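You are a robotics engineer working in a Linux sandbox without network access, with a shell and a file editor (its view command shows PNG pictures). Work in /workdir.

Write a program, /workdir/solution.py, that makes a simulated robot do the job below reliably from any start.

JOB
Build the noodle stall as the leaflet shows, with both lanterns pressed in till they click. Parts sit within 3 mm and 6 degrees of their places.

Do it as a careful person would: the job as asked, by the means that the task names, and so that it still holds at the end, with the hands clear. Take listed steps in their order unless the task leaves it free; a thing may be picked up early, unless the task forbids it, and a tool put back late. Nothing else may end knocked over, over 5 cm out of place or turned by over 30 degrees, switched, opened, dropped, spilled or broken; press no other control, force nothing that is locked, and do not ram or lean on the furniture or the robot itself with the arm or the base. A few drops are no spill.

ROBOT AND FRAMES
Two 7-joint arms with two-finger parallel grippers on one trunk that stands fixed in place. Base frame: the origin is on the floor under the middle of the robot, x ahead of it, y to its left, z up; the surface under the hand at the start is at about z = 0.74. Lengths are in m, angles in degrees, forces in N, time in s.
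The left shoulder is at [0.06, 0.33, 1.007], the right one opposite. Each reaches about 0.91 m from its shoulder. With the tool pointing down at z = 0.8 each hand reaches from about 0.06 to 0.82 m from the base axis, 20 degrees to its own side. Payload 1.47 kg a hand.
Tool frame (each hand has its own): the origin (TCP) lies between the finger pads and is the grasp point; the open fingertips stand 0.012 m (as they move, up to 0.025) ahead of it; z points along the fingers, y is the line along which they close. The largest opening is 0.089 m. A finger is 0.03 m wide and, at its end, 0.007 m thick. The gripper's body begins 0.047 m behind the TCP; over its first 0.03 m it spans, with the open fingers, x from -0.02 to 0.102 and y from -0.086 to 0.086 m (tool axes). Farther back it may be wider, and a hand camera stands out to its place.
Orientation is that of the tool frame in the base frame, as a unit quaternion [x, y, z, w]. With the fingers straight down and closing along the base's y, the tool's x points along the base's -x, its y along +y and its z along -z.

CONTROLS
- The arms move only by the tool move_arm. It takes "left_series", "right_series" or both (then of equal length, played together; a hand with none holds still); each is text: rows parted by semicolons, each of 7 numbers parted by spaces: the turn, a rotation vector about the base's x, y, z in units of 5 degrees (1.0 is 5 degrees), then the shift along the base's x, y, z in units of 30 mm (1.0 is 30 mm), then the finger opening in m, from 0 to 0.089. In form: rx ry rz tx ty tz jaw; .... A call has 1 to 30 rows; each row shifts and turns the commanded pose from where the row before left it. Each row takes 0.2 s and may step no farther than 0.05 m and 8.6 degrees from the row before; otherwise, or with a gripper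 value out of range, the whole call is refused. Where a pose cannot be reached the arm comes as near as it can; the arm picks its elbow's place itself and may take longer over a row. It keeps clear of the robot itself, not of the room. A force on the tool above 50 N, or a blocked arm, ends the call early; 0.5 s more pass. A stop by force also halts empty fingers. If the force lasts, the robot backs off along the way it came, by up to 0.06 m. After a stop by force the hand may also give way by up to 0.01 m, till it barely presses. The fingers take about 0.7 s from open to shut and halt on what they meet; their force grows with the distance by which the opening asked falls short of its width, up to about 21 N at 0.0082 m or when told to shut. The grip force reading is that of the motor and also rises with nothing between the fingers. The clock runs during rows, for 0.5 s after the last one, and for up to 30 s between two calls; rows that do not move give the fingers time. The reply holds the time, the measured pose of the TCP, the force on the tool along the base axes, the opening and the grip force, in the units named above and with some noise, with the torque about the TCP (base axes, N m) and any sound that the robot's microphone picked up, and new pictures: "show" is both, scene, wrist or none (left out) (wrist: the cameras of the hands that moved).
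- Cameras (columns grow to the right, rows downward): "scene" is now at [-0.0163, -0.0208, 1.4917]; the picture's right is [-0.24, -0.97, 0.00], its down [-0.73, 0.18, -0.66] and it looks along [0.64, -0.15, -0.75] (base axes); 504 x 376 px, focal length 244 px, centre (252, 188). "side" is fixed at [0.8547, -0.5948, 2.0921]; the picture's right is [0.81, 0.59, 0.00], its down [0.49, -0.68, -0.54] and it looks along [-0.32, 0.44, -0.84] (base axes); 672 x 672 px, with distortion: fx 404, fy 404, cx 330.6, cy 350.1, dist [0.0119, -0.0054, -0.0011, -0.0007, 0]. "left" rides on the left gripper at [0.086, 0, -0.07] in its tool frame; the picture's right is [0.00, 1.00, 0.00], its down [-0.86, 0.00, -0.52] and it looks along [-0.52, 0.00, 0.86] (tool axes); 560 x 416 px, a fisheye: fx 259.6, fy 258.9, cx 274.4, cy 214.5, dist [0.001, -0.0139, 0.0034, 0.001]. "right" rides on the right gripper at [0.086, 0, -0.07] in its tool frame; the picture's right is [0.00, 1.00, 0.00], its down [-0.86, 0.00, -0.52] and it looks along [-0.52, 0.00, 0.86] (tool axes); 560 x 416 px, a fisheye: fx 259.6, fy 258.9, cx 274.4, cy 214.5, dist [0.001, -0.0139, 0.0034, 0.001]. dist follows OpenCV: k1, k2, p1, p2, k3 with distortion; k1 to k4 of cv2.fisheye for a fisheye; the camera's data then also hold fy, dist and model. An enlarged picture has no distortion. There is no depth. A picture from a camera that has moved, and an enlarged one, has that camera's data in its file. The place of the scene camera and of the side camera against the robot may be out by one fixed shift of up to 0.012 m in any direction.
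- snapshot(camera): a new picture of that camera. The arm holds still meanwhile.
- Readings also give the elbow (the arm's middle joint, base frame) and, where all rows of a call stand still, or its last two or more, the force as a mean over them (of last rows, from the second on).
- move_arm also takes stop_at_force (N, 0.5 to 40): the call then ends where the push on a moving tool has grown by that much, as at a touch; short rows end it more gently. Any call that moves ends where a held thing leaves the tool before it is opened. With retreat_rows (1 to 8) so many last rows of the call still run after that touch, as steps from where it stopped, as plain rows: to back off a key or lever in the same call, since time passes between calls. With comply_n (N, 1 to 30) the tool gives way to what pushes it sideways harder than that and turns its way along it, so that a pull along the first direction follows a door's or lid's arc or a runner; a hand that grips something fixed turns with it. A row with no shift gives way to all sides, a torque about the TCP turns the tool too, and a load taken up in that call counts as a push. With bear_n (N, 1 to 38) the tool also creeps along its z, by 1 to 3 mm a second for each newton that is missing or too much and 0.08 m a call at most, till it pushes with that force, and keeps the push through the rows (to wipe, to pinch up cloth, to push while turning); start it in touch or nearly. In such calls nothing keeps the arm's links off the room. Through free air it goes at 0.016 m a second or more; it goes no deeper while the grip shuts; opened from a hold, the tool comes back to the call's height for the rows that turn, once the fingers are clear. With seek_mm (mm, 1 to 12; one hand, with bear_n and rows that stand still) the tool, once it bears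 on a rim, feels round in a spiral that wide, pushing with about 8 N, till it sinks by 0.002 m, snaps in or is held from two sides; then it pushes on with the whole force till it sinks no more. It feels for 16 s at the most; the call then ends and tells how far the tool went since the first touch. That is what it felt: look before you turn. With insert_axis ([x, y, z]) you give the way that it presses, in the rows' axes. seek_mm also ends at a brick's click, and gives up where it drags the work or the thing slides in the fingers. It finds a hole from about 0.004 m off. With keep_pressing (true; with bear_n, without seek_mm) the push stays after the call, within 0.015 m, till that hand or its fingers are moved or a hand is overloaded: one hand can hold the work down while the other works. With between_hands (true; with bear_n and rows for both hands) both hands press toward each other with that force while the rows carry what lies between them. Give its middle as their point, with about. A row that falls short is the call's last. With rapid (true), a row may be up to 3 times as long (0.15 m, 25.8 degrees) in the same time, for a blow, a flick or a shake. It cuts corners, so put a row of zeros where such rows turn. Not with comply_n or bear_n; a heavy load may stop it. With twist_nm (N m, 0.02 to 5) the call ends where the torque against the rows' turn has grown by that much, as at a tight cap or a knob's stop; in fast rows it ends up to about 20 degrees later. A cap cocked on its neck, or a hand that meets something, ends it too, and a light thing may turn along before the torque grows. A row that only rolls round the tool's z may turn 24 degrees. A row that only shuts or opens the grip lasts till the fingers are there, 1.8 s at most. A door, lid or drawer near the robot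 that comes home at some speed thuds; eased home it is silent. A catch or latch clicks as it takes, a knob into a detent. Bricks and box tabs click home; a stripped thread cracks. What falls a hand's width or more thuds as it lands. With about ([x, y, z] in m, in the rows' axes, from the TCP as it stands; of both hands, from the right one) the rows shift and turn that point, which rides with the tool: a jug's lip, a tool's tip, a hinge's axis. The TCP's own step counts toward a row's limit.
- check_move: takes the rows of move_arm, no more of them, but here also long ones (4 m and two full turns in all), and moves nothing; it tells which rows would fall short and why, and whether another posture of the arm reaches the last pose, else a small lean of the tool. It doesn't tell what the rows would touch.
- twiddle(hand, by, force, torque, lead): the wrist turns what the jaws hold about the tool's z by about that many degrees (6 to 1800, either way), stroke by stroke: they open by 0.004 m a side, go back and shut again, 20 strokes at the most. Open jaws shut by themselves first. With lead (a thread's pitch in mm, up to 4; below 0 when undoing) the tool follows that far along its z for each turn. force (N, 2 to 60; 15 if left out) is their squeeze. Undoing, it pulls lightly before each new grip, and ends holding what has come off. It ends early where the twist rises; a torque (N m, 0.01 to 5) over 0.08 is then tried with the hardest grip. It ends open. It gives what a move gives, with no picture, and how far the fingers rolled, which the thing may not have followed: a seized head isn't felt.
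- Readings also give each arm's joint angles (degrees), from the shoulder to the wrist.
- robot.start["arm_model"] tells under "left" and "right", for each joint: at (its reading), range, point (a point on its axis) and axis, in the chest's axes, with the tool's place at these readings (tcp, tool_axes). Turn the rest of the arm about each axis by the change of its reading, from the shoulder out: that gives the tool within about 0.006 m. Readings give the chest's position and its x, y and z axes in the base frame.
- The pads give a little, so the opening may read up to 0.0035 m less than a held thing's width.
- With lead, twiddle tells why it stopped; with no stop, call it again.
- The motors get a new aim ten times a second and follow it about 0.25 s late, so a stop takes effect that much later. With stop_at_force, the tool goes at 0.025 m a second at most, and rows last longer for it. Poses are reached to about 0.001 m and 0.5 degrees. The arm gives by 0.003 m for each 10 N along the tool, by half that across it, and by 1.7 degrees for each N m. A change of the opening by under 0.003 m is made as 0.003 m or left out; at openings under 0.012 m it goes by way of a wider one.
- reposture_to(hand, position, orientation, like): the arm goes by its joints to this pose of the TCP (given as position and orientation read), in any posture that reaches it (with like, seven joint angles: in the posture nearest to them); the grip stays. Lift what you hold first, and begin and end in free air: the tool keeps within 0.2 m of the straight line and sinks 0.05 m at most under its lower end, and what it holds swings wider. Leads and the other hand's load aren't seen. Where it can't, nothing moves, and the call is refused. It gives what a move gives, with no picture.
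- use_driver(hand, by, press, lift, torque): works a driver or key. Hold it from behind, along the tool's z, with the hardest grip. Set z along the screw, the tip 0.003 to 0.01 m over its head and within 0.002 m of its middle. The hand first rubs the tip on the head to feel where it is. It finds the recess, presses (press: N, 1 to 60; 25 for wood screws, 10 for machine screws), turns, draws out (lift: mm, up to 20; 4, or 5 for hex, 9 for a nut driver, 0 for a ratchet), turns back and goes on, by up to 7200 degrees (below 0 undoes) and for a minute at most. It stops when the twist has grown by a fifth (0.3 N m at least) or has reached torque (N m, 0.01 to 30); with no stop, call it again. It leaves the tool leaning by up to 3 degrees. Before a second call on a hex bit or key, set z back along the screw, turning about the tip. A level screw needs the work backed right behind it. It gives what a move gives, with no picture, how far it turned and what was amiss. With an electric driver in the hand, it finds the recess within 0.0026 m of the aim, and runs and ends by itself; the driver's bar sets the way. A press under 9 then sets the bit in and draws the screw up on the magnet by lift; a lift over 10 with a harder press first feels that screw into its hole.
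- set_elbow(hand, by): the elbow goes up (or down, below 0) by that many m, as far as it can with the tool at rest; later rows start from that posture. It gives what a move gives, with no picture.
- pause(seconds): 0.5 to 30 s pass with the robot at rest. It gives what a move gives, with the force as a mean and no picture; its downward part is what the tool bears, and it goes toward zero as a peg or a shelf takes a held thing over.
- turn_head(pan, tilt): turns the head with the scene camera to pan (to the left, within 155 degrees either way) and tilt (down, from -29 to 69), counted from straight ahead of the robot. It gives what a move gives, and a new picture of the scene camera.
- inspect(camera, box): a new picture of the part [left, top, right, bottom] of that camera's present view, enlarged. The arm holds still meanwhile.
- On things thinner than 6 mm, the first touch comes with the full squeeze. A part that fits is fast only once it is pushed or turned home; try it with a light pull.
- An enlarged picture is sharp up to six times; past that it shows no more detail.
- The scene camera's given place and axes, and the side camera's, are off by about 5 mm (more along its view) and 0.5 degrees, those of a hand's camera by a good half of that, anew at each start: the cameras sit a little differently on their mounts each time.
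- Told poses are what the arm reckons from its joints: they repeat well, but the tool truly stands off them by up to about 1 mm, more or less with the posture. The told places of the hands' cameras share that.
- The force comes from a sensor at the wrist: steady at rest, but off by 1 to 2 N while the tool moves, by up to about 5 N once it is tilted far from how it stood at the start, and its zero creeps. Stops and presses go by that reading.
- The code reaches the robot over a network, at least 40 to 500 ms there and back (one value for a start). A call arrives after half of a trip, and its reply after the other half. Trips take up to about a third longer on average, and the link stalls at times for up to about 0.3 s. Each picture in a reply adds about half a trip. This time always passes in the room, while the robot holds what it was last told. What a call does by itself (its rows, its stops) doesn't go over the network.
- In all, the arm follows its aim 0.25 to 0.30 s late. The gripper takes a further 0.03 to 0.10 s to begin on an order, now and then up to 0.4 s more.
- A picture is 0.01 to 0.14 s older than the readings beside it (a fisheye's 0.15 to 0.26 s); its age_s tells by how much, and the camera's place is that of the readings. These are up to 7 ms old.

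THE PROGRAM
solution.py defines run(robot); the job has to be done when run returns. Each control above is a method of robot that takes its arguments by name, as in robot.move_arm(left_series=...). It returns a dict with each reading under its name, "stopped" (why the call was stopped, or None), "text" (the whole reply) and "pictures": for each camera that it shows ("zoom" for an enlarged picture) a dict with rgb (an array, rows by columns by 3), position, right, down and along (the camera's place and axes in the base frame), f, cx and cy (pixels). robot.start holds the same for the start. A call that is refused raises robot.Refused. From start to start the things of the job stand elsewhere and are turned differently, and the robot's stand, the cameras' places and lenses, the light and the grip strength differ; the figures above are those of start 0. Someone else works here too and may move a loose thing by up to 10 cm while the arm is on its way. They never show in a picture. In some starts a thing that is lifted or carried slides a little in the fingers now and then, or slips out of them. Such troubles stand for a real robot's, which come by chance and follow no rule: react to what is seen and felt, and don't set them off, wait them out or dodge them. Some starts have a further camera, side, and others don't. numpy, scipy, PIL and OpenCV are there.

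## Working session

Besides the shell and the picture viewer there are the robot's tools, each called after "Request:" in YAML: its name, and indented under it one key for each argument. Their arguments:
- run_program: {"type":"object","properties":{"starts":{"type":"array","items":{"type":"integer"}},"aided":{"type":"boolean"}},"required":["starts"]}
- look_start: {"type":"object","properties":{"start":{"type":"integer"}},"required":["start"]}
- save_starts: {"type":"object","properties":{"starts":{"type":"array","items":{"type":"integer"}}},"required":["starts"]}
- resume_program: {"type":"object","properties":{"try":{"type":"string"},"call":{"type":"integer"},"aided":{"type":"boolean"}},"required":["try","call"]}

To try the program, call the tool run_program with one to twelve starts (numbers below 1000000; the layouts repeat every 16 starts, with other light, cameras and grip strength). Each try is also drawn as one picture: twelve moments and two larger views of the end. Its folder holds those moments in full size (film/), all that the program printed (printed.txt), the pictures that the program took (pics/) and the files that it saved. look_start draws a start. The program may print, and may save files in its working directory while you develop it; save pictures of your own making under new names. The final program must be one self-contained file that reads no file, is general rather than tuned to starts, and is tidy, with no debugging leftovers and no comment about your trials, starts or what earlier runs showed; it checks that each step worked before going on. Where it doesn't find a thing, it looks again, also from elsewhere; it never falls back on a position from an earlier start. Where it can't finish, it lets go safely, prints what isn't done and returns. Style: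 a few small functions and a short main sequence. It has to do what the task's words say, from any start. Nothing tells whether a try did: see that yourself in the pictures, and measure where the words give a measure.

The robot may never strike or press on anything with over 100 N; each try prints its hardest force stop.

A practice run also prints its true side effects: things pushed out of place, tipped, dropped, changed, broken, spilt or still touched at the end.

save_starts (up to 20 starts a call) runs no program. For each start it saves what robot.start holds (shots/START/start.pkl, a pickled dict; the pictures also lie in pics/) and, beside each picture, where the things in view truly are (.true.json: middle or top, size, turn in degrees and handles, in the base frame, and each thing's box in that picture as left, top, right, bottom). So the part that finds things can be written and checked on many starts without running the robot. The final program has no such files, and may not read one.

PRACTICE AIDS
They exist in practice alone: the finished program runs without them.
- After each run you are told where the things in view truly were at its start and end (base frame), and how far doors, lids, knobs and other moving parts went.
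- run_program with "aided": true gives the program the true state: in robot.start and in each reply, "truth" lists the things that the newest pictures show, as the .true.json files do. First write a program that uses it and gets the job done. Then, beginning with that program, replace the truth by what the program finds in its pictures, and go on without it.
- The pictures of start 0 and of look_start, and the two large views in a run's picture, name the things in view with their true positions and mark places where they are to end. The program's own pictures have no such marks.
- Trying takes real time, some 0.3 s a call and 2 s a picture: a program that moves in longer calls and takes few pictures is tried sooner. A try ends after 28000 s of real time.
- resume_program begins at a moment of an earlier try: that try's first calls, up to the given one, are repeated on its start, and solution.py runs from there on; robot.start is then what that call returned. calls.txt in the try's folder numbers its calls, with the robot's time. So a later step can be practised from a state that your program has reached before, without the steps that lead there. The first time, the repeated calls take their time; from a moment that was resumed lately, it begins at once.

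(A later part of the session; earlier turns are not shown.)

```bash
cd /workdir; cat src/d_arm.py src/e_plan.py
```

```text
# ---------------------------------------------------------------- the arms

DOWN = pose(turn=180 * Y)
LOOKING_JAW, WIDEST_JAW = 60, 88
STILL = [0] * 6


def fingertip(opening):
    """How far the fingertips stand ahead of the tool point."""
    return np.sqrt(55 ** 2 - (opening / 2 - 9) ** 2) - 29.9


@lru_cache(None)
def gripper(narrow, wide):
    """The room that the hand takes up, in the tool frame, while it opens from narrow to wide."""
    tip, root, solids = fingertip(narrow), fingertip(wide), []
    for side in PAIR:
        def ring(dx, outer, z):
            outer = min(wide / 2 + outer, 90)
            return oblong(dx, outer - narrow / 2, z, y=side * (outer + narrow / 2) / 2)
        solids += [Solid(BLACK, ring(31, 7, root - 45), ring(31, 7, tip - 3), ring(26, 7, tip)),
                   Solid(BLACK, ring(20, 13, root - 45), ring(20, 13, tip - 10)),
                   Solid(BLACK, ring(30, 19, root - 55), ring(30, 19, tip - 37)),
                   Solid(BLACK, ring(26, 55, -95), ring(26, 55, tip - 55), ring(26, 30, tip - 44))]
    solids += [Solid(WHITE, oblong(84, 112, -155), oblong(80, 112, -85), oblong(58, 110, -42, x=5)),
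               box(BLACK, 30, 50, -122, -78, x=-46), lathe(WHITE, (48, -290), (48, -155)),
               beam(BLACK, 34, (70, -61), (30, -115), (30, -145), (116, -100), (116, -61))]
    return Kind("hand", Shape(*solids), BLACK, downs=())


def steps_to(start, end, length, turn=6):
    """Poses on the straight way to the end, at most this far apart."""
    shift, about = end[:3, 3] - start[:3, 3], rotvec(end @ inv(start))
    count = int(max(norm(shift) / length, norm(about) / turn)) + 1
    shares = np.arange(1, count + 1)[:, None] / count
    return list(pose(start[:3, 3] + shares * shift, shares * about) @ pose(turn=rotvec(start)))


class Arm:
    """One arm with its gripper and camera. aim is the pose it was last told, T the pose it reports."""

    def __init__(self, robot, side):
        self.robot, self.side, self.load, self.drift = robot, side, None, np.eye(4)
        joints = robot.start["arm_model"][side]
        self.shoulder = (np.array(robot.start["chest position"]) + joints["point"][1]) * 1000
        self.roll_sign = np.sign(np.dot(joints["axis"][6], joints["tool_axes"][2]))
        self.turn_sign = np.sign(joints["axis"][0][2])
        self.read(robot.start)
        self.aim, self.jaw, self.bias = self.T, self.width, self.force
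        self.lens = robot.start["pictures"][side]
        self.mount, self.correction = inv(self.T) @ camera_pose(self.lens), np.eye(4)

    def read(self, reply):
        def value(name):
            return np.array(reply[f"{self.side}_{name}"], float)
        turn = Rotation.from_quat(value("orientation")).as_rotvec(degrees=True)
        self.T = self.drift @ pose(value("position") * 1000, turn)
        self.width, self.force = float(value("gripper_width")) * 1000, value("contact_force")
        self.elbow, self.joints = value("elbow") * 1000, value("joint angles")
        self.roll = self.roll_sign * self.joints[6]
        self.stopped, self.text = reply["stopped"], reply["text"]
        if self.load:
            self.load.T = self.T @ self.hold

    def posture(self, T):
        """With the elbow up: the strain of these tool poses (inf: out of reach), the roll, wrist and elbow."""
        axis = T[..., :3, 2]
        flange = T[..., :3, 3] - 247 * axis
        forearm = unit(flange - self.shoulder)
        for _ in range(5):
            offset = unit(forearm - dot(forearm, axis)[..., None] * axis)
            wrist = flange - 76 * offset
            out, reach = unit(wrist - self.shoulder), norm(wrist - self.shoulder, axis=-1)
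            up = unit(Z - out[..., 2:] * out)
            bend = np.arccos(((reach ** 2 + 351 ** 2 - 298 ** 2) / (702 * reach)).clip(-1, 1))[..., None]
            forearm = np.cos(bend + 0.22) * out - np.sin(bend + 0.22) * up
        roll = np.degrees(np.arctan2(-dot(offset, T[..., :3, 1]), dot(offset, T[..., :3, 0])))
        limits = [(reach - 590) / 48, (310 - reach) / 48, (210 - norm((wrist - self.shoulder)[..., :2], axis=-1)) / 80,
                  (280 - norm(wrist - self.shoulder * (1, -1, 1), axis=-1)) / 100,
                  (45 - angle(forearm, axis)) / 20, (angle(forearm, axis) - 130) / 22]
        strain = sum(np.where(limit > 1, np.inf, 2 * limit.clip(0) ** 2) for limit in limits)
        return strain, roll, wrist, wrist - 351 * (np.cos(bend) * out - np.sin(bend) * up)

    def strain(self, T):
        strain, roll = self.posture(T)[:2]
        return strain + np.interp(np.abs(roll), (120, 140, 160, 172), (0, 0.3, 1, 6), right=np.inf)

    def hand(self):
        return Thing(gripper(round(self.width), round(self.width)), self.T)

    def outline(self):
        """Points on the hand and on what it holds, in the tool frame."""
        width = round(self.width if self.load else self.jaw)
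        points = gripper(width, width).shape.outline
        return np.r_[points, carry(self.hold, self.load.shape.outline)] if self.load else points

    def rows(self, path):
        poses = np.array([self.aim, *path])
        return np.c_[rotvec(poses[1:] @ inv(poses[:-1])) / 5, np.diff(poses[:, :3, 3], axis=0) / 30]

    def series(self, rows):
        lines = (" ".join(f"{value:.5f}" for value in [*row, self.jaw / 1000]) for row in rows)
        return {f"{self.side}_series": "; ".join(lines)}

    def reaches(self, path):
        try:
            return "short" not in self.robot.check_move(**self.series(self.rows(path)))["text"]
        except self.robot.Refused:
            return False

    def send(self, rows, **options):
        self.read(self.robot.move_arm(**self.series(rows), **options))
        if self.load and self.width < self.span * 0.6:
            part, self.load, self.aim = self.load, None, self.T
            part.lost = True
            raise Trouble(f"the {part.kind.name} slipped out of the fingers")

    def follow(self, path, **options):
        """Run through the poses, one a row. Returns whether it got to the end."""
        for i in range(0, len(path), 29):
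            poses = path[i:i + 29]
            self.send([*self.rows(poses), STILL], **options)
            self.aim = poses[-1]
            offset = inv(self.aim) @ self.T
            off = max(norm(offset[:3, 3]), 2 * norm(rotvec(offset)))
            if self.stopped or off > 1.8 and not options:
                self.aim = self.T
            if self.stopped or off > 10:
                return False
        return True

    def move(self, T, length=20):
        if not self.follow(steps_to(self.aim, T, length)):
            raise Trouble(f"the {self.side} arm did not get through")

    def settle(self, T, within=0.35):
        """Move to the pose and take out what the readings say is left over."""
        self.move(T, 8)
        for _ in range(3):
            offset = inv(T) @ self.T
            if norm((self.T - T)[:2, 3]) < within and norm(rotvec(offset)) < within:
                break
            self.move(self.aim @ inv(offset), 8)
        self.bias = self.force

    def lower(self, distance, force, length, way=-Z):
        """Go straight down, or that way, until something resists. Returns whether anything did."""
        start, before = self.aim, self.T
        if self.follow(steps_to(start, pose(distance * way) @ start, length), stop_at_force=force):
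            return False
        self.aim = pose(dot((self.T - before)[:3, 3], way) * way) @ start
        return True

    def relax(self):
        """Give way until nothing pushes on the tool."""
        for _ in range(4):
            push = self.force - self.bias
            if norm(push) > 1.6:
                self.send([np.r_[0, 0, 0, push * 0.4 / 30], STILL])
        self.aim = self.T

    def press(self, force):
        """Push down with this force while giving way to the sides. Returns whether something clicked."""
        self.send([STILL] * 8, bear_n=force, comply_n=1.5, insert_axis=[0, 0, -1])
        clicked = "snap" in self.text or "click" in self.text
        self.relax()
        return clicked

    def seek(self, radius, force):
        """Feel round for the hole under what the hand holds, and push it down there."""
        self.send([STILL], bear_n=force, seek_mm=radius, insert_axis=[0, 0, -1])
        self.relax()

    def wiggle(self, radius):
        """Bear down lightly and go round in circles, so that pegs which can sway find their holes."""
        t = np.linspace(0, 1, 29)
        circles = carry(spins(1440 * t), X) * radius * np.minimum(1, 7 * np.minimum(t, 1 - t))[:, None]
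        self.send(self.rows(pose(circles[1:]) @ self.aim), bear_n=3, insert_axis=[0, 0, -1])
        self.relax()

    def grip(self, opening):
        self.jaw = opening
        self.send([STILL])

    def lift_elbow(self):
        shortfall = self.posture(self.T)[3][2] - self.elbow[2]
        if shortfall > 20:
            self.read(self.robot.set_elbow(hand=self.side, by=(shortfall - 8) / 1000))
            self.aim = self.T

    def twisted(self):
        return np.abs(self.joints[[0, 2, 4]]).max() > 110 or self.joints[5] < 10

    def untwist(self):
        """Change to a posture that leaves every joint room to turn. The hand must be in free air."""
        T = inv(self.drift) @ self.aim
        x, y, _ = T[:3, 3] - self.shoulder
        like = [40 + self.turn_sign * np.degrees(np.arctan2(y, x)), -35, -35, 125, -20, 80,
                self.roll_sign * self.posture(self.aim)[1]]
        with suppress(self.robot.Refused):
            self.read(self.robot.reposture_to(hand=self.side, position=(T[:3, 3] / 1000).tolist(), like=like,
                                              orientation=Rotation.from_matrix(T[:3, :3]).as_quat().tolist()))
            self.aim = self.T

    def look(self, points):
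        """An enlarged picture that shows these points."""
        local = carry(inv(self.T @ self.mount), points)
        pixels = unit(local[:, :2]) * np.radians(angle(local, Z)).clip(0, 0.8)[:, None] * self.lens["f"]
        picture = enlarge(self.robot, self.side, self.lens, pixels)
        return View(picture, self.drift @ camera_pose(picture) @ self.correction, [self.hand()])

    def correct(self, change):
        """Take it that the arm stands off its readings by this much more."""
        self.drift, self.T, self.aim = change @ self.drift, change @ self.T, change @ self.aim
        if self.load:
            self.load.T = self.T @ self.hold


class Head:
    """The head's camera. drift is how far it stands off its told pose."""

    def __init__(self, robot):
        self.robot, self.lens, self.drift = robot, robot.start["pictures"]["scene"], np.eye(4)

    def turn(self, pan):
        self.lens = self.robot.turn_head(pan=pan, tilt=48)["pictures"]["scene"]

    def look(self, points=None):
        """An enlarged picture that shows these points, or all that there is to see."""
        local = np.array([(-9, -9, 1), (9, 9, 1)]) if points is None else \
            carry(inv(self.drift @ camera_pose(self.lens)), points)
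        picture = enlarge(self.robot, "scene", self.lens, local[:, :2] / local[:, 2:] * self.lens["f"])
        return View(picture, self.drift @ camera_pose(picture))

    def correct(self, change):
        self.drift = change @ self.drift


def enlarge(robot, camera, lens, pixels):
    """The part of a camera's view round these pixels, which are counted from its centre."""
    size, centre = np.array(lens["rgb"].shape[1::-1]), np.array([lens["cx"], lens["cy"]])
    low, high = pixels.min(0) + centre, pixels.max(0) + centre
    half = np.maximum((high - low) / 2 + 10, 48).clip(0, size / 2)
    middle = ((low + high) / 2).clip(half, size - half)
    return robot.inspect(camera=camera, box=np.r_[middle - half, middle + half].astype(int).tolist())["pictures"]["zoom"]


# ---------------------------------------------------------------- planning

JAWS = pose(turn=180 * unit(X + Y))
GAP = 5


class Ground:
    """A height map of things, in cells of 1 mm, widened by several margins."""
    CORNER, SIZE, MARGINS = np.array([-200, -900]), np.array([1400, 1700]), (2, 5, 9, 16, 55)

    def __init__(self, things, level):
        heights = np.full(self.SIZE, level, np.float32)
        for thing in things:
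            for solid in thing.shape.solids:
                corners = carry(thing.T, solid.corners)[:, :2] - self.CORNER
                low, high = (np.clip(v, 0, self.SIZE).astype(int) for v in (corners.min(0), corners.max(0) + 2))
                x, y = (axis + corner for axis, corner in zip(np.ogrid[low[0]:high[0], low[1]:high[1]], self.CORNER))
                top, bottom = np.full(high - low, np.inf), np.full(high - low, -np.inf)
                for a, b, c, d in solid.planes @ inv(thing.T):
                    if c > 1e-4:
                        top = np.minimum(top, (a * x + b * y + d) / -c)
                    else:
                        bottom = np.maximum(bottom, (a * x + b * y + d) / max(-c, 1e-4))
                patch = heights[low[0]:high[0], low[1]:high[1]]
                np.maximum(patch, top, out=patch, where=top >= bottom)
        self.level, self.maps = level, {}
        for before, margin in zip((0,) + self.MARGINS, self.MARGINS):
            form = cv2.MORPH_ELLIPSE if margin < 20 else cv2.MORPH_RECT
            heights = cv2.dilate(heights, cv2.getStructuringElement(form, (2 * (margin - before) + 1,) * 2))
            self.maps[margin] = heights

    def overlap(self, points, margin):
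        """How far each set of points must rise to clear everything within that margin sideways."""
        i, j = np.moveaxis((points[..., :2] - self.CORNER + 0.5).clip(0, self.SIZE - 1).astype(int), -1, 0)
        return (self.maps[margin][i, j] - points[..., 2]).max(-1)

    def has_room(self, shape, T):
        return np.mean(self.overlap(carry(T, shape.skin)[:, None], 2) > 5) < 0.15

    def lay(self, shape, T):
        """The pose in which something laid down like this comes to rest, tilted by what lies under it."""
        middle = carry(T, shape.skin.mean(0))
        tilts = np.multiply.outer(range(0, 40, 3), carry(spins(range(0, 360, 15)), X)).reshape(-1, 3)
        poses = pose(middle, tilts) @ pose(-middle) @ T
        lifts = self.overlap(carry(poses, shape.outline), 2)
        return raised(poses[lifts.argmin()], lifts.min())

    def arm_overlap(self, arm, poses):
        wrist, elbow = arm.posture(poses)[2:]
        return self.overlap(np.stack([wrist + share * (elbow - wrist) for share in (0, 0.2, 0.4)], -2), 55) + 60

    def crowding(self, arm, poses, hand):
        """A cost for how near the hand comes to things at these poses (inf: it touches)."""
        points = carry(poses, hand.shape.outline)
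        costs = [np.where(self.overlap(points, margin) > -gap, cost, 0)
                 for margin, gap, cost in ((2, 1.5, np.inf), (5, 2, 3), (9, 4, 1))]
        return sum(costs) + np.where(self.arm_overlap(arm, poses) > 0, np.inf, 0)

    def rise(self, arm, poses, points):
        """How far these poses must rise for the hand and its load to pass freely."""
        return np.maximum(self.overlap(carry(poses, points), 16) + 14, self.arm_overlap(arm, poses))


def sweep(start, end, whole_turns, bulge, power):
    """Tool poses from start to end, turning about the vertical by so many whole turns more.

    The higher the power, the more upright the tool is on the way.
    """
    leans = [swing(-Z, T[:3, 2]) for T in (start, end)]
    begin, finish = (pose(turn=-lean) @ pose(turn=rotvec(T)) for lean, T in zip(leans, (start, end)))
    yaw, shift = rotvec(finish @ inv(begin))[2] + 360 * whole_turns, (end - start)[:3, 3]
    tilting = norm(leans[1] - leans[0]) if power == 1 else power * norm(leans, axis=1).max()
    t = np.linspace(0, 1, int(max((norm(shift) + 3 * norm(bulge)) / 24, (abs(yaw) + tilting) / 7)) + 2)[:, None]
    at = start[:3, 3] + t * shift + np.sin(np.pi * t) * bulge
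    return pose(at, (1 - t) ** power * leans[0] + t ** power * leans[1]) @ spins(t[:, 0] * yaw) @ begin


def route(arm, end, ground, points, onward=()):
    """The lowest free way for the hand to that pose: straight up, across, and straight down.

    The arm must be able to go on from there through the onward poses. None if there is no such way.
    """
    options = []
    for bulge, power, whole_turns in product((0 * X, -70 * X, 70 * X, 90 * Y, -90 * Y), (1, 4), (0, 1, -1)):
        path = sweep(arm.aim, end, whole_turns, bulge, power)
        roll = np.unwrap(arm.posture(path)[1], period=360)
        roll += 360 * np.round((arm.roll - roll[0]) / 360)
        over_loose = ground.level + 68 - carry(path, points)[..., 2].min(1)
        needed = path[:, 2, 3] + np.maximum(ground.rise(arm, path, points), over_loose).clip(0)
        apart = np.abs(np.subtract.outer(*[np.arange(len(path))] * 2))
        path[:, 2, 3] = (needed - 15 * (apart - 1).clip(0)).max(1)
        strain = arm.posture(path)[0].clip(0, 4).max() + (np.abs(roll[len(path) // 5:]).max() - 165).clip(0) / 10
        options.append((norm(bulge) + len(path) / 2 + np.ptp(np.r_[path[:, 2, 3], end[2, 3]]) + 20 * strain, path))
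    for _, path in sorted(options, key=first)[:16]:
        if arm.reaches([*path[:-1:len(path) // 22 + 1], path[-1], end, *onward]):
            return steps_to(arm.aim, path[0], 20) + list(path) + steps_to(path[-1], end, 20)
    return None


Grip = namedtuple("Grip", "pose width opening cost")


def grip_on(kind, frame, bite, gap, cost):
    """The grip that closes along the frame's x axis, comes along its -z and passes its origin by the bite."""
    points = carry(inv(frame), kind.shape.outline)
    between = points[(np.abs(points[:, 1]) < 15) & (points[:, 2] > -bite) & (points[:, 2] < 25)]
    width = int(round(np.ptp(between[:, 0]))) if len(between) else 0
    if not 3 < width < WIDEST_JAW - 2:
        return None
    T = frame @ pose((between[:, 0].max() - width / 2) * X) @ JAWS @ pose((bite - fingertip(width)) * Z)
    grip = Grip(T, width, min(max(width + 2 * gap, 16), WIDEST_JAW), cost)
    hand = open_hand(grip).shape
    return None if kind.shape.contains(carry(T, hand.outline)) or hand.contains(carry(inv(T), kind.shape.outline)) else grip


def open_hand(grip):
    return gripper(grip.width + 1, grip.opening)


@lru_cache(None)
def proper_grips(kind):
    """The grips by which such a part can be put in, in the part's frame."""
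    pitches = range(-180, 180, 10) if kind.round else range(-40, 41, 10)
    grips = []
    for shift, pitch, flip, bite, aside in product(kind.shifts, pitches, (0, 180), kind.bites, kind.asides):
        frame = pose(kind.hub + shift * Y, pitch * X) @ spins(flip) @ pose(aside * Y)
        end_on = max(0, 1 - angle(carry(frame, (0, 86, 70 + fingertip(kind.width) - bite)) - kind.hub, Z) / 40)
        cost = abs(shift) / 25 + abs(aside) / 14 + 2 * (1 - bite / kind.bites[0]) + 2 * end_on
        grips.append(grip_on(kind, frame, bite, GAP, cost))
    return [grip for grip in grips if grip]


@lru_cache(None)
def makeshift_grips(kind):
    """More grips, which are good enough to move such a part aside or hand it over."""
    grips, holds = [], [(0, kind.hub[2], X), *kind.holds]
    bites = (8, 4, 2) if kind.round else (8, 4, 2, 0, -1.5)
    for (y, z, across), pitch, flip, bite in product(holds, range(-180, 180, 15), (0, 180), bites):
        frame = pose((0, y, z), swing(X, across)) @ pose(turn=pitch * X) @ spins(flip)
        grips.append(grip_on(kind, frame, bite, 3, 1 + 6 / max(bite, 1.5)))
    return proper_grips(kind) + [grip for grip in grips if grip]


class Station:
    """A place where a part is taken or put down, with the tool's poses there for each grip.

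    failures are the arms and tool poses that did not work here before.
    """

    def __init__(self, kind, T, grips, ground, failures=()):
        lying = kind.round and abs(T[2, 2]) < 0.9
        level = spins(np.degrees(np.arctan2(-T[2, 0], T[2, 1])) if lying else 0)
        self.kind, self.grips, self.ground, self.failures, self.known = kind, grips, ground, failures, {}
        self.tools = T @ level @ kind.turns @ np.array([grip.pose for grip in grips])[:, None]

    def awkward(self, arm):
        """For each grip and each of the part's turns, what speaks against it for this arm."""
        if arm not in self.known:
            lean, cant = angle(self.tools[..., :3, 2], -Z), np.abs(self.tools[..., 2, 1])
            doubt = sum(1.5 + 3 * (dot(self.tools[..., :3, :3], tool[:3, :3]).sum(-1) > 2.8)
                        for other, tool in self.failures if other is arm)
            cost = np.where((lean > 62) | (cant > 0.3) & self.kind.round, np.inf, lean / 40 + (lean / 45) ** 2 + 10 * cant + doubt)
            tools = self.tools[np.isfinite(cost)]
            cost[np.isfinite(cost)] += arm.strain(tools) + arm.strain(raised(tools, 60 + self.kind.sink))
            self.known[arm] = cost
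        return self.known[arm]

    def choices(self, arm, grip):
        """The tool poses with this grip that the arm can take, and their whole costs."""
        if (arm, grip) not in self.known:
            cost = self.awkward(arm)[grip]
            tools = self.tools[grip][np.isfinite(cost)]
            cost = cost[np.isfinite(cost)] + self.ground.crowding(arm, tools, open_hand(self.grips[grip]))
            self.known[arm, grip] = tools[np.isfinite(cost)], cost[np.isfinite(cost)]
        return self.known[arm, grip]

    def options(self, arm):
        """For each grip that the arm can take here: its cost, the grip and the tool pose."""
        choices = [(grip, *self.choices(arm, i)) for i, grip in enumerate(self.grips)]
        return [(grip.cost + costs.min(), grip, tools[costs.argmin()]) for grip, tools, costs in choices if len(tools)]


# An arm takes a part from here to there, or drags it if there is no grip. relay is the other arm's transfer from there.
Transfer = namedtuple("Transfer", "cost arm grip here there final relay", defaults=(np.inf, *[None] * 4, True, None))


def plan_transfer(start, end, arms):
    """The best arm, and its poses here and there, to take a part from one station to another in one grip."""
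    best, costs = Transfer(), np.array([grip.cost for grip in start.grips])
    for rank, arm in enumerate(arms):
        least = rank + costs + start.awkward(arm).min(1) + end.awkward(arm).min(1)
        for grip in np.argsort(least):
            if least[grip] >= best.cost:
                break
            here, cost_here = start.choices(arm, grip)
            there, cost_there = end.choices(arm, grip) if len(here) else ((), ())
            if len(there):
                rolls = arm.posture(here)[1][:, None], arm.posture(there)[1]
                turning = np.abs(rolls[0] - rolls[1]) / 300 + np.abs(rolls[0] - arm.roll) / 600
                total = rank + costs[grip] + cost_here[:, None] + cost_there + turning
                i, j = np.unravel_index(np.argmin(total), total.shape)
                if total[i, j] < best.cost:
                    best = Transfer(total[i, j], arm, start.grips[grip], here[i], there[j])
    return best


def free_places(part, base, ground):
    """Pairs of poses on the mat to let the part go in and for it to rest in, near and well clear ones first."""
    places = np.array(list(product(range(-210, 61, 30), range(-390, 391, 30), [MAT_TOP], range(0, 360, 30))))
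    pairs = base @ pose(places[:, :3], places[:, 3:] * Z)[:, None, None] @ np.array(part.kind.stages)
    pairs = np.random.default_rng(0).permutation(pairs.reshape(-1, 2, 4, 4))[:2500]
    x, y, _ = np.moveaxis(carry(inv(base) @ pairs[:, 1], part.shape.corners), -1, 0)
    on_mat = ((x > -230) & (x < 80) & (np.abs(y) < 410)).all(1)
    pairs = pairs[on_mat & (ground.overlap(carry(pairs[:, 1], part.shape.outline), 16) < 1)]
    crowding = ground.overlap(carry(pairs[:, 1], part.shape.corners), 55).clip(10)
    return pairs[np.argsort(crowding + norm(pairs[:, 1, :3, 3] - part.hub, axis=1) / 10)]


def plan_direct(part, goal, arms, ground):
    """The transfer that takes the part to the goal in one grip."""
    end = Station(part.kind, goal, proper_grips(part.kind), ground, part.failed_puts)
    return plan_transfer(Station(part.kind, part.T, end.grips, ground, part.failed_takes), end, arms)


def plan_detour(part, goal, arms, base, ground):
    """The transfer to a place on the mat from which the part can be taken to the goal."""
    kind, best = part.kind, Transfer()
    start = Station(kind, part.T, makeshift_grips(kind), ground, part.failed_takes)
    end = Station(kind, goal, proper_grips(kind), ground, part.failed_puts)
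    if plan_transfer(start, start, arms).arm:
        for tried, (T, rest) in enumerate(free_places(part, base, ground)[:150]):
            if tried > 20 and best.cost < 40:
                break
            cost = 2 + min(plan_transfer(Station(kind, rest, end.grips, ground), end, arms).cost, 40)
            if cost < best.cost:
                move = plan_transfer(start, Station(kind, raised(T, 3), start.grips, ground), arms)
                best = min(best, move._replace(cost=cost + move.cost, final=False), key=first)
    return best


def hands_apart(one, other):
    """Whether each of two hands can come to its grip on a part, and leave, while the other is there."""
    backs = pose(np.outer((0, -25, -50), Z))
    return not any(open_hand(a).shape.contains(carry(inv(a.pose) @ b.pose @ backs, open_hand(b).shape.outline), 6)
                   for a, b in ((one, other), (other, one)))


def plan_handover(part, goal, arms, ground):
    """The transfer that holds the part out in the air, for the other hand to take it to the goal."""
    kind, best = part.kind, Transfer()
    start = Station(kind, part.T, makeshift_grips(kind), ground, part.failed_takes)
    end = Station(kind, goal, proper_grips(kind), ground, part.failed_puts)
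    meetings = pose((400, 0, ground.level + 310), Rotation.random(3000, 0).as_rotvec(degrees=True)) @ pose(-kind.hub)

    def effort(arm, grip):
        tools = meetings @ grip.pose
        return arm.strain(tools) + (angle(tools[:, :3, 2], (100, -arm.shoulder[1], -300)) / 30) ** 2

    for giver, taker in (arms, arms[::-1]):
        pairs = [(20 + a[0] + b[0], *a[1:], *b[1:]) for a, b in product(start.options(giver), end.options(taker))]
        for cost, edgewise, here, proper, there in sorted(pairs, key=first)[:400]:
            edgewise = edgewise._replace(pose=inv(part.T) @ here)
            if cost + 1 < best.cost and hands_apart(edgewise, proper):
                costs = cost + effort(giver, edgewise) + effort(taker, proper)
                T = meetings[costs.argmin()]
                relay = Transfer(0, taker, proper, T @ proper.pose, there)
                best = min(best, Transfer(costs.min(), giver, edgewise, here, T @ edgewise.pose, False, relay), key=first)
    return best


def plan_drag(part, arms, ground, floor):
    """The stroke with shut fingers on top of the part that gets it best clear of other things."""
    points, best = carry(part.T, part.shape.outline), Transfer()
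    top = points[points[:, 2] > points[:, 2].max() - 1].mean(0)
    shifts = np.multiply.outer((20, 35, 50), carry(spins(range(0, 360, 15)), X)).reshape(-1, 3)
    touching = [(ground.overlap((points + share * shifts[:, None])[:, :, None], margin) > 2).mean(1)
                for share, margin in [*product((0.2, 0.4, 0.6, 0.8, 1), (2, 5)), (1, 9), (1, 16)]]
    tools = pose(top + (fingertip(0) + 1) * Z) @ spins(range(0, 360, 15)) @ DOWN
    for arm, (cost, shift) in product(arms, zip(30 * sum(touching) + norm(shifts, axis=1) / 50, shifts)):
        if np.isfinite(floor((top + 2 * shift)[None])):
            costs = cost + sum(arm.strain(T) + ground.crowding(arm, T, gripper(0, 0)) for T in (tools, pose(shift) @ tools))
            T = tools[costs.argmin()]
            best = min(best, Transfer(costs.min(), arm, None, T, pose(shift) @ T, False), key=first)
    return best


def plan_look(point, arms, ground, things, distance, slant, roll, aside):
    """The arm and the tool pose to see the point from about that distance and slant, at about that roll."""
    leans = [0 * X] + [lean * carry(spins(way), X) for lean in (12, 25, 40) for way in range(0, 360, 30)]
    turns = (pose(turn=leans)[:, None] @ spins(range(0, 360, 15)) @ DOWN).reshape(-1, 4, 4)
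    hand, options = gripper(LOOKING_JAW, LOOKING_JAW).shape.outline, []
    for (rank, arm), stretch in product(enumerate(arms), (1, 1.3, 1.7)):
        cameras = turns @ arm.mount
        sight = unit(cameras[:, :3, :3] @ (aside, -0.14, 1))
        poses = pose(point - stretch * distance * sight - cameras[:, :3, 3]) @ turns
        wanted = arm.roll if roll is None else roll
        costs = (2 * rank + 5 * (stretch - 1) + arm.strain(poses) + angle(turns[:, :3, 2], -Z) / 40
                 + np.abs(angle(sight, -Z) - slant) / 15 + np.abs(arm.posture(poses)[1] - wanted) / 60)
        options += [(cost, arm, T) for cost, T in zip(costs, poses) if cost < np.inf]
    for screens, (_, arm, T) in product((things, []), sorted(options, key=first)[:1500]):
        if ground.rise(arm, T, hand) < 0 and not hidden(point[None], (T @ arm.mount)[:3, 3], screens)[0]:
            return arm, T
    raise Trouble("no free place to look from")
```

```bash
cd /workdir; cat src/c_vision.py
```

```text
# ---------------------------------------------------------------- seeing

# Colours as (log red/green, log blue/green).
PALETTE = [(WOOD, 0.35, -0.63), (WOOD, 0.38, -0.85), (BROWN, 0.56, -0.52), (BROWN, 0.85, -0.6),
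           (RED, 1.7, -0.3), (BLUE, -0.55, 0.38), (BLUE, -0.25, 0.25), (TEAL, -0.75, -0.1), (TEAL, -0.5, -0.07),
           (WHITE, 0.05, -0.05), (MAT, -0.09, -0.14), (PALE, 0.2, -0.32)]

# How far it bears out a model's colour (row) that the picture shows another (column).
AGREEMENT = np.where(np.eye(KNOWN + 1), 1.0, -1.0 * np.isin(range(KNOWN + 1), (MAT, PALE)))
AGREEMENT[BLACK, PALE] = AGREEMENT[WOOD, PALE] = -0.5
AGREEMENT[CARD, WOOD], AGREEMENT[CARD, PALE], AGREEMENT[PALE, WHITE] = 1, 0.5, 1

# What a colour also looks like in bright light.
LIT = {BROWN: [WOOD], CARD: [WOOD, WHITE], PALE: [WHITE]}


def camera_pose(picture):
    T = pose(np.array(picture["position"]) * 1000)
    axes = np.column_stack([picture[axis] for axis in ("right", "down", "along")])
    T[:3, :3] = Rotation.from_matrix(axes).as_matrix()
    return T


class View:
    """An enlarged picture (these have no distortion) with its camera's pose and what hangs before it."""

    def __init__(self, picture, T, screens=()):
        self.rgb, self.T, self.screens = picture["rgb"].astype(np.float32), T, list(screens)
        self.f, self.centre = picture["f"], np.array([picture["cx"], picture["cy"]]) - 0.5
        self.size = np.array(self.rgb.shape[1::-1])
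        self.tones = cv2.GaussianBlur(16 * np.sqrt(self.rgb + 4), (0, 0), 0.8)

    def project(self, points, camera=None):
        local = carry(inv(self.T if camera is None else camera), points)
        return local[..., :2] / np.maximum(local[..., 2:], 1) * self.f + self.centre

    def shows(self, pixels, border=0):
        inside = (pixels >= border) & (pixels <= self.size - 1 - border)
        return inside[..., 0] & inside[..., 1]

    def on_level(self, pixels, z):
        rays = np.c_[(pixels - self.centre) / self.f, np.ones(len(pixels))] @ self.T[:3, :3].T
        return self.T[:3, 3] + rays * (z - self.T[2, 3]) / np.minimum(rays[:, 2:], -0.01)

    @cached_property
    def names(self):
        """Each pixel's colour name."""
        smooth = cv2.GaussianBlur(self.rgb, (0, 0), 1)
        light = np.log(smooth + 6) + 0.35 * (smooth / 255) ** 4
        red, blue = light[..., 0] - light[..., 1], light[..., 2] - light[..., 1]
        nearest = np.argmin([(red - r) ** 2 + (blue - b) ** 2 for _, r, b in PALETTE], 0)
        names = np.array([name for name, _, _ in PALETTE], np.uint8)[nearest]
        bright = smooth.max(2)
        dark = bright < np.maximum(cv2.blur(bright, (25, 25)) * 0.65, np.where(names == WHITE, 70, 28))
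        names[dark & np.isin(names, (WHITE, MAT, PALE))] = BLACK
        names[(bright > 210) & (names == BROWN)] = WOOD
        return names

    def colours(self, known):
        """The colour names, with KNOWN where a known thing stands that is not the mat."""
        mask = np.zeros_like(self.names)
        for thing in known + self.screens:
            for solid in thing.shape.solids:
                corners = carry(thing.T, solid.corners)
                corners = corners[dot(corners - self.T[:3, 3], self.T[:3, 2]) > 15]
                if len(corners) and solid.colour != MAT:
                    hull = cv2.convexHull(self.project(corners).round().astype(np.int32))
                    alike = np.isin(self.names, (solid.colour, BLACK, PALE, *LIT.get(solid.colour, ())))
                    mask |= cv2.polylines(cv2.fillConvexPoly(0 * mask, hull, 1), [hull], True, 1, 4) & alike
        return np.where(mask, KNOWN, self.names)

    def contrast(self, pixels, normals, reach):
        """The strength of edges across each normal, from -reach to reach pixels."""
        line = pixels[:, None] + np.arange(-reach - 1, reach + 2)[:, None] * normals[:, None]
        aside = normals[:, None, ::-1] * (1.5, -1.5)
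        tones = sum(cv2.remap(self.tones, (line + k * aside).astype(np.float32), None, cv2.INTER_LINEAR,
                              borderMode=cv2.BORDER_REPLICATE) for k in (-1, 0, 1))
        return norm(tones[:, 2:] - tones[:, :-2], axis=2) / 6


def hidden(points, eye, things):
    """Which points these things hide from the eye."""
    result = np.zeros(len(points), bool)
    for thing in things:
        local, origin = carry(inv(thing.T), points), carry(inv(thing.T), eye)
        rays = unit(local - origin)
        for solid in thing.shape.solids:
            near = ~result & (norm(np.cross(rays, solid.centre - origin), axis=1) < solid.radius)
            if near.any() and solid.depth(origin) < 0:
                result[near] = solid.hides(local[near], origin)
    return result


def visible_edges(thing, view, others):
    """Points on the thing's edges that the view should show, and the edges' normals in the picture."""
    edges, eye = thing.shape.edges, carry(inv(thing.T), view.T[:3, 3])
    facing = dot(edges[:, 2:], unit(eye - edges[:, :1]))
    drawn = (facing.prod(1) < 0) | (facing.max(1) > 0.2) & (dot(edges[:, 2], edges[:, 3]) < 0.85)
    points, ways = along_edges(edges[drawn], 4 * norm(eye - thing.kind.hub) / view.f)
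    points, ahead = carry(thing.T, points), carry(thing.T, points + ways)
    keep = view.shows(view.project(points), 5)
    keep[keep] = ~hidden(points[keep], view.T[:3, 3], [thing] + others + view.screens)
    return points[keep], unit(view.project(ahead[keep]) - view.project(points[keep]))[:, ::-1] * (1, -1)


def nearest_edges(contrast, expected, window):
    """For each row of contrast: the offset of the edge that suits the expected one, and its strength."""
    before, peak, after = contrast[:, :-2], contrast[:, 1:-1], contrast[:, 2:]
    offsets = np.arange(peak.shape[1]) - peak.shape[1] // 2
    offsets = offsets + (0.5 * (before - after) / np.minimum(before - 2 * peak + after, -1e-6)).clip(-1, 1)
    strength = np.where((peak >= before) & (peak > after) & (peak > 2), peak / (peak + 4), 0)
    best = np.argmax(strength * np.exp(-0.5 * ((offsets - expected[:, None]) / window) ** 2), 1)
    rows = np.arange(len(best))
    return offsets[rows, best], strength[rows, best]


def best_match(contrast, jacobian, weights, spread):
    """The step within the spread that lays the most model points on edges."""
    rng, step = np.random.default_rng(0), np.zeros(len(spread))
    chosen = np.searchsorted(np.cumsum(weights), np.linspace(0, weights.sum(), 300, endpoint=False))
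    strength, jacobian = (contrast / (contrast + 6))[chosen].astype(np.float32), jacobian[chosen]
    reach = strength.shape[1] // 2
    for share, blur in ((1, 2.5), (0.35, 1.5), (0.12, 0.7)):
        smooth = cv2.GaussianBlur(strength, (0, 1), blur)
        trials = step + rng.normal(size=(3000, len(spread))) * spread * share * rng.uniform(0.1, 1.3, (3000, 1))
        columns = (trials @ jacobian.T + reach).round().clip(0, 2 * reach).astype(int)
        scores = smooth[np.arange(len(smooth)), columns].mean(1) - 0.004 * ((trials / spread) ** 2).sum(1)
        step = trials[np.argmax(scores)]
    return step


def fit(thing, views, others, spread, axes=np.eye(4), camera_spread=(0,) * 6):
    """Move the thing until its edges lie on the pictures' edges; return the share of them that do.

    spread says how far its pose may be off, in shifts along and turns about the given axes.
    With camera_spread, one correction to the views' cameras is found and applied as well.
    """
    frame = pose(thing.hub, rotvec(axes))
    spread = np.r_[spread, camera_spread].astype(float)
    basis, spread = np.eye(12)[spread > 0], spread[spread > 0]
    total = np.zeros(len(spread))

    def motions(step):
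        twist = step @ basis
        return frame @ pose(twist[:3], twist[3:6]) @ inv(frame), pose(twist[6:9], twist[9:])

    nudges = [motions(step) for step in 0.1 * np.eye(len(spread))]
    for reach in (45, 8, 6):
        jacobian, contrast = [], []
        for view in views:
            points, normals = visible_edges(thing, view, others)
            if len(points):
                pixels = view.project(points)
                jacobian.append(np.column_stack([dot(view.project(carry(move, points), view.T @ camera) - pixels,
                                                     normals) * 10 for move, camera in nudges]))
                contrast.append(view.contrast(pixels, normals, reach))
        if sum(map(len, contrast)) < 15:
            return 0.0
        weights = np.concatenate([np.full(len(rows), min(1, 100 / len(rows))) for rows in contrast])
        jacobian, contrast = np.concatenate(jacobian), np.concatenate(contrast)
        step = best_match(contrast, jacobian, weights, spread) if reach > 8 else 0 * total
        for window in (3, 2, 1.5, 1, 1):
            offsets, strength = nearest_edges(contrast, jacobian @ step, window)
            weighted = jacobian.T * strength / (1 + ((offsets - jacobian @ step) / (0.6 * window)) ** 2) ** 2
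            step = np.linalg.solve(weighted @ jacobian + np.diag(spread ** -2), weighted @ offsets - total / spread ** 2)
        move, camera = motions(step)
        total, thing.T = total + step, move @ thing.T
        for view in views:
            view.T = view.T @ camera
    return np.average((strength > 0) & (np.abs(offsets - jacobian @ step) < 1.2), weights=weights)


def measure(thing, views, others, spreads, axes=np.eye(4)):
    """Fit within the first spread; go by a wider one, and the last two views, only if that does clearly better."""
    start, best = thing.T, (-1, thing.T)
    for rank, spread in enumerate(spreads):
        if best[0] < 0.78:
            thing.T = start
            fit(thing, views[-2:] if rank else views, others, spread, axes)
            best = max(best, (fit(thing, views, others, spreads[0], axes) - 0.07 * bool(rank), thing.T), key=first)
    thing.T = best[1]
    return best[0]


def colour_fill(shape, poses, views, colours, stride=1):
    """For each pose, how well the pictures' colours bear the shape out and end where it ends, from -1 to 1."""
    gain, weight = np.zeros(len(poses)), np.full(len(poses), 10 / stride)
    for view, names in zip(views, colours):
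        cameras = inv(poses) @ view.T
        pixels = view.project(shape.skin[::stride], cameras)
        facing = (unit(cameras[:, :3, 3] - shape.skin.mean(0)) @ shape.normals[::stride].T).clip(0) * view.shows(pixels)
        seen, around = (cv2.remap(names, places.astype(np.float32), None, cv2.INTER_NEAREST, borderValue=KNOWN)
                        for places in (pixels, 2 * pixels - pixels.mean(1, keepdims=True)))
        own = shape.colours[::stride]
        gain += dot(facing, AGREEMENT[own, seen] - 0.5 * AGREEMENT[own, around].clip(0))
        weight += dot(facing, np.where(seen == KNOWN, 0.3, 1))
    return gain / weight


def patch_pixels(names, colour, widest):
    """Pixels in patches of that colour, or those colours, that are no more than so many pixels wide."""
    fitting = np.zeros(names.shape, bool)
    for name in np.atleast_1d(colour):
        _, labels, sizes, _ = cv2.connectedComponentsWithStats((names == name).astype(np.uint8))
        fitting |= (sizes[:, 2:4].max(1) < widest)[labels] & (labels > 0)
    return np.argwhere(cv2.erode(fitting.astype(np.uint8), np.ones((3, 3))))[::2, ::-1]


def guesses(kind, rests, views, colours, floor):
    """Likely poses of a loose thing that lies in one of these ways, best first.

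    floor gives the height under points (NaN: not there).
    """
    rng, found, size = np.random.default_rng(0), [], np.ptp(kind.shape.corners, axis=0).max()
    grid = size / 12 + 3
    patches = [patch_pixels(names, kind.colour, 2.5 * size * view.f / (view.T[2, 3] - floor(None)))
               for view, names in zip(views, colours)]

    def placed(rest, places):
        at = np.c_[places[:, :2], np.nan_to_num(floor(places), nan=floor(None))]
        return pose(at, places[:, 2:] * Z) @ rest

    def best_of(rest, trials, stride):
        """Of each row of trial places (x, y, yaw) the best, and its fill."""
        places = trials.reshape(-1, 3)
        fills = colour_fill(kind.shape, placed(rest, places), views, colours, stride) - np.isnan(floor(places))
        fills = fills.reshape(len(trials), -1)
        return trials[np.arange(len(trials)), fills.argmax(1)], fills.max(1)

    def improved(rest, places, share, count, stride):
        steps = rng.normal(size=(len(places), count, 3)) * (grid, grid, 12) * share * (np.arange(count) > 0)[:, None]
        return best_of(rest, places[:, None] + steps, stride)

    for rest in rests:
        height = floor(None) + carry(rest, kind.middle)[2]
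        spots = np.concatenate([view.on_level(pixels, height)[:, :2] for view, pixels in zip(views, patches)])
        cells, counts = np.unique((spots[np.isfinite(floor(spots))] / grid).round(), axis=0, return_counts=True)
        yaws = range(0, 360, 15) if abs(rest[2, 2]) < 0.99 else [0] if kind.round else range(-90, 90, 15)
        trials = np.array([[(*cell * grid, yaw) for yaw in yaws] for cell in cells[np.argsort(-counts)[:20000 // len(yaws)]]])
        if len(trials):
            places, fills = best_of(rest, trials, 5)
            places, fills = improved(rest, places[np.argsort(-fills)[:250]], 0.5, 30, 5)
            distinct = []
            for _ in range(12):
                distinct.append(places[np.argmax(fills)])
                fills[norm((places - distinct[-1]) / (grid, grid, 30), axis=1) < 1.5] = -2
            places = np.array(distinct)
            for share in (0.5, 0.2):
                places, fills = improved(rest, places, share, 120, 1)
            found += zip(fills, placed(rest, places))
    poses = [T for fill, T in sorted(found, key=first, reverse=True) if fill > 0.1]
    return [T for i, T in enumerate(poses)
            if all(norm(carry(T - other, kind.shape.corners), axis=1).max() > grid for other in poses[:i])]


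def ribbing(T, views):
    """How plainly the pictures show rows of tiles on the front slope of a roof in this pose."""
    points = carry(T, [(-x, y, 33.8 - 0.42 * x) for x in range(20, 65) for y in (-60, 0, 60)])
    contrasts = []
    for view in views:
        pixels, above = view.project(points), angle(view.T[:3, 3] - points, Z) < 45
        across = unit(view.project(points + T[:3, 0]) - pixels)
        contrasts.append(view.contrast(pixels, across, 0)[above & view.shows(pixels, 5)])
    return np.median(np.r_[np.concatenate(contrasts).ravel(), 0])


def upside_down(thing, view, others):
    """Whether the edges that tell its foot from its top show more plainly the other way up."""
    edges = [visible_edges(Thing(thing.kind, T), view, others) for T in (thing.T, thing.overturned())]
    pixels, strengths = [view.project(points) for points, _ in edges], []
    for own, other, (_, normals) in zip(pixels, pixels[::-1], edges):
        telling = norm(own[:, None] - other, axis=2).min(1) > 3
        contrast = view.contrast(own, normals, 1).max(1)[telling]
        strengths.append(np.sum(contrast / (contrast + 6)) / (len(contrast) + 1))
    return strengths[1] > strengths[0] + 0.05


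def best_fit(kind, poses, views, spread, least):
    """Fit from each of these poses; the best outcome, or None if too few edges bear it out."""
    trials = [Thing(kind, T) for T in poses]
    supports = [fit(trial, views, [], spread) for trial in trials]
    return trials[np.argmax(supports)].T if max(supports, default=0) > least else None
```

```bash
cd /workdir; cat src/f_bench.py
```

```text
# ---------------------------------------------------------------- the bench

SHOULDER = Kind("shoulder", Shape(lathe(WHITE, (85, -400), (85, 70))), WHITE, downs=())
TABLE_HEIGHT = 740
SPOTS = [(-180, -170, 20), (-180, -420, 20), (80, -420, 20), (80, -170, 20),
         (40, 100, 20), (20, 320, 20), (-180, 320, 20), (-180, 70, 20)]

# How far a pose may be off, in shifts and turns.
TUMBLED = (7, 7, 7, 10, 10, 7)                  # a part that fell
SPOTTED = (3, 3, 3, 4, 4, 5)                    # one that was just found by its colour
RESTING = (4, 4, 1.5, 2, 2, 5)                  # one that was seen from afar
STEADY = (1, 1, 0.7, 0.7, 0.7, 1)               # one that stands in a known place
HELD = (2, 0.7, 2, 1.5, 3, 1.5)                 # one in the hand, along the tool's axes
SLID = np.array((7, 0.7, 7, 1.5, 10, 1.5))      # one that slid in the fingers
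TIED = (2, 2, 1.5, 0.1, 0.1, 0.3)               # the base, since a camera last saw it


class Bench:
    """What the robot knows of its bench, and its means of looking and moving there."""

    def __init__(self, robot):
        self.head, self.arms, self.busy = Head(robot), [Arm(robot, "right"), Arm(robot, "left")], None
        self.base, self.leaflet, self.parts = Thing(BASE), Thing(LEAFLET), [Thing(kind) for kind, _ in PACKED]

    def things(self, *without):
        """Everything whose place is known, but for these."""
        fixed = [Thing(SHOULDER, pose(arm.shoulder)) for arm in self.arms] + [Thing(BENCH, self.base.T)]
        fixed += [arm.hand() for arm in self.arms if arm.load and arm.load not in without]
        return [t for t in fixed + [self.base, self.leaflet] + self.parts if t.T is not None and t not in without]

    def ground(self, *without):
        return Ground(self.things(*without), self.base.T[2, 3] + TABLE_TOP)

    def floor(self, points, level=None):
        """The height of the table, mat or base under these points (NaN off the table); the mat's for None."""
        if level:
            return level if points is None else np.where(norm(points[:, :2], axis=1) < 1000, level, np.nan)
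        if points is None:
            return self.base.T[2, 3] + MAT_TOP
        x, y, _ = carry(inv(self.base.T), points[:, :2] @ np.eye(2, 3)).T
        zones = [(abs(x + 20) < 85) & (abs(y) < 100), (abs(x + 75.5) < 163.5) & (abs(y) < 418),
                 (abs(x - 50) < 335) & (abs(y) < 620) & ((x < 110) | (y > -360))]
        heights = self.base.T[2, 3] + np.select(zones, (0, MAT_TOP, TABLE_TOP), np.nan)
        if self.leaflet.T is not None:
            x, y, _ = carry(inv(self.leaflet.T), points[:, :2] @ np.eye(2, 3) + self.leaflet.T[2, 3] * Z).T
            heights[(x > 0) & (abs(y) < 210)] = np.nan
        return heights

    def headroom(self, arm, T, least):
        """How far over that pose the hand, and what it holds, is in free air."""
        return max(least, self.ground(arm.load).rise(arm, T, arm.outline()))

    def travel(self, arm, T, onward=()):
        """Take the hand, and what it holds, to that pose. The other arm is put out of the way first."""
        if self.busy not in (arm, None):
            self.park(self.busy)
        self.busy = arm
        self.arms.sort(key=lambda other: other is not arm)
        if not self.steer(arm, T, onward):
            self.park(arm)
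            self.busy = arm
            if not self.steer(arm, T, onward):
                raise Trouble(f"there is no free way for the {arm.side} arm")

    def steer(self, arm, T, onward=()):
        arm.lift_elbow()
        path = route(arm, T, self.ground(arm.load), arm.outline(), onward)
        if path and not arm.follow(path):
            raise Trouble(f"the {arm.side} arm did not get through")
        arm.lift_elbow()
        return bool(path)

    def parking(self, arm):
        """A pose out of the other arm's way, from which the hand's camera sees the base."""
        aside = np.clip(arm.shoulder[1], max(-250, self.base.T[1, 3] - 460 - arm.shoulder[1]), 250)
        at = arm.shoulder + (np.sqrt(310 ** 2 - aside ** 2), aside, 220)
        x, y, _ = self.base.hub - at
        return pose(at, np.degrees(np.arctan2(y, x)) * Z) @ pose(turn=-20 * Y) @ DOWN @ pose(200 * Z)

    def park(self, arm):
        arm.jaw = arm.jaw if arm.load else WIDEST_JAW
        if not self.steer(arm, self.parking(arm)):
            arm.move(raised(arm.aim, max(0, self.base.T[2, 3] + 380 - arm.T[2, 3])))
            arm.untwist()
            if not self.steer(arm, self.parking(arm)):
                raise Trouble(f"the {arm.side} arm cannot get out of the way")
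        if arm.twisted():
            arm.untwist()
        self.busy = None

    def look_at(self, point, radius, distance=250, slant=22, roll=None, aside=0, arms=None, past=()):
        """Bring a hand camera before the point and picture what lies round it."""
        arm, T = plan_look(point, arms or self.arms, self.ground(), self.things(*past), distance, slant, roll, aside)
        arm.jaw = LOOKING_JAW
        self.travel(arm, T)
        return arm.look(point + circle(radius, 0))

    def find(self, part, views):
        """Search the pictures for a part whose place is not known. Returns whether it was found."""
        kind, others, ground, fell = part.kind, self.things(part), self.ground(part), part.origin is not None
        colours, best = [view.colours(others) for view in views], (1.0, None)
        poses = guesses(kind, kind.rests + kind.leans * (fell and len(views) > 1), views, colours, self.floor)
        trials = [(T, SPOTTED) for T in (part.T, part.origin, *poses) if T is not None and ground.has_room(part.shape, T)][:10]
        if fell:
            trials += [(T if ground.has_room(part.shape, T) else ground.lay(part.shape, T), TUMBLED) for T in poses[:12]]
        for part.T, spread in trials:
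            support = fit(part, views, others, spread)
            support = support if spread is SPOTTED else fit(part, views, others, SPOTTED) - 0.05
            if support > 0.55 and np.isfinite(self.floor(carry(part.T, part.shape.skin))).mean() > 0.7:
                best = max(best, (support + colour_fill(part.shape, part.T[None], views, colours)[0], part.T), key=first)
        part.T, part.lost = best[1], False
        if part.T is not None and kind is ROOF:
            part.T = max(part.T @ spins((0, 180)), key=lambda T: ribbing(T, views))
        return part.T is not None

    def search(self, part):
        """Look for a part that is not where it was thought to be: there first, then all over the bench."""
        spots = carry(self.base.T, SPOTS)
        if part.T is not None:
            last = np.r_[part.hub[:2], spots[0, 2]]
            spots = np.r_[[last, last], spots[np.argsort(norm(spots - last, axis=1))]]
        views, before = [], part.T
        for spot, (slant, roll) in [*zip(spots, cycle([(0, None), (35, None)])), *zip(spots, cycle([(35, -90), (35, 90)]))]:
            part.T = before
            views.append(self.look_at(spot, 170, 260, slant, roll))
            if self.find(part, views[-3:]):
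                return
        raise DeadEnd(f"the {part.kind.name} is not to be seen")

    def watch(self, arm, points):
        """Pictures of these points on the stall from this arm, the other arm and the head, all tied to the base."""
        whole, result = np.r_[carry(self.base.T, PLATE.corners), points], []
        for eye in (*sorted(self.arms, key=lambda other: other is not arm), self.head):
            views = [eye.look(whole)] + ([eye.look(points)] if eye is arm else [])
            for view in views:
                view.screens = [arm.hand()]
            if self.tie(eye, views) or eye is arm:
                result += views
        return result

    def tie(self, eye, views):
        """Correct a camera's pose by the base, if its pictures show enough of that. Returns whether they do."""
        seen, others = Thing(BASE, self.base.T), self.things(self.base)
        shown = carry(inv(seen.T), visible_edges(seen, views[0], others)[0])[:, :2]
        if not len(shown) or np.ptp(shown, axis=0).min() < 50 or fit(seen, views, others, TIED) < 0.55:
            return False
        change = self.base.T @ inv(seen.T)
        eye.correct(change)
        for view in views:
            view.T = change @ view.T
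        return True

    def find_base(self):
        """Find the base with the head camera. If need be, turn the head and take the hands from before it."""
        for pan in (0, -30, 30, 0):
            for T in self.base_guesses(self.head.look())[:4]:
                self.base.T = self.spot_base(self.head.look(carry(T, circle(220, 0))))
                if self.base.T is not None:
                    return
            self.head.turn(pan)
            for arm in self.arms:
                arm.follow(steps_to(arm.aim, pose(arm.shoulder + (320, 0, 60), rotvec(arm.aim)), 20))
        raise Trouble("the base is not to be seen")

    def base_guesses(self, view):
        return guesses(BASE_ON_MAT, BASE_ON_MAT.rests, [view], [view.colours([])],
                       lambda points: self.floor(points, TABLE_HEIGHT))

    def spot_base(self, view):
        return best_fit(BASE, self.base_guesses(view), [view], (8, 8, 5, 0, 0, 4), 0.6)

    def find_leaflet(self):
        """Clear the arms from before the head camera and find the leaflet, which stands behind the base."""
        for arm in self.arms:
            _, y, z = carry(inv(self.base.T), arm.T[:3, 3])
            arm.move(pose((0, max(0, -450 - y), max(0, 300 - z))) @ arm.aim)
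        for arm in self.arms[::-1]:
            self.park(arm)
        view = self.head.look(carry(self.base.T, box(WHITE, 400, 600, -30, 280, 100).corners))
        fit(self.base, [view], [], (4, 4, 4, 0, 0, 2))
        poses = [self.base.T @ pose((x, y, TABLE_TOP), yaw * Z)
                 for x, y, yaw in product((120, 180), (-50, 0, 50, 100), (-4, 4, 12))]
        self.leaflet.T = best_fit(LEAFLET, poses, [view], (25, 20, 2, 0, 1, 5), 0.5)

    def calibrate(self, arm, leading):
        """Find how the hand's camera sits on its mount, and the base's pose, from several sides."""
        looks = [(30, -125, 0.5), (20, -60, -0.5), (25, 0, 0.5), (48, 60, 0), (30, 125, -0.5)][::1 if arm.roll < 0 else -1]
        views, before = [], self.base.T
        for slant, roll, aside in looks:
            view = self.look_at(carry(self.base.T, -20 * X), 135, 240, slant, roll, aside, [arm], [self.base])
            seen = self.spot_base(view)
            if seen is not None:
                self.base.T = seen if leading else self.base.T
                views.append(view)
        if len(views) < 2:
            raise Trouble(f"the {arm.side} hand's camera does not show the base")
        told, seen = views[0].T, Thing(BASE, self.base.T)
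        for _ in range(2):
            fit(seen, views, [], (4, 4, 4, 0.05, 0.05, 1), camera_spread=(3, 3, 3, 0.3, 0.3, 0.3))
        arm.correction = inv(told) @ views[0].T
        if leading:
            change, self.base.T = seen.T @ inv(before), seen.T
            self.head.correct(change)
            if self.leaflet.T is not None:
                self.leaflet.T = change @ self.leaflet.T
        arm.correct(self.base.T @ inv(seen.T))

    def survey(self):
        """Look over the whole bench for the parts."""
        views = [self.look_at(spot, 200, 300) for spot in carry(self.base.T, SPOTS)]
        for part, (_, rack) in zip(self.parts, PACKED):
            part.T = rack and self.base.T @ pose(rack)
        for part in self.parts:
            if part.T is None:
                self.find(part, views)
```

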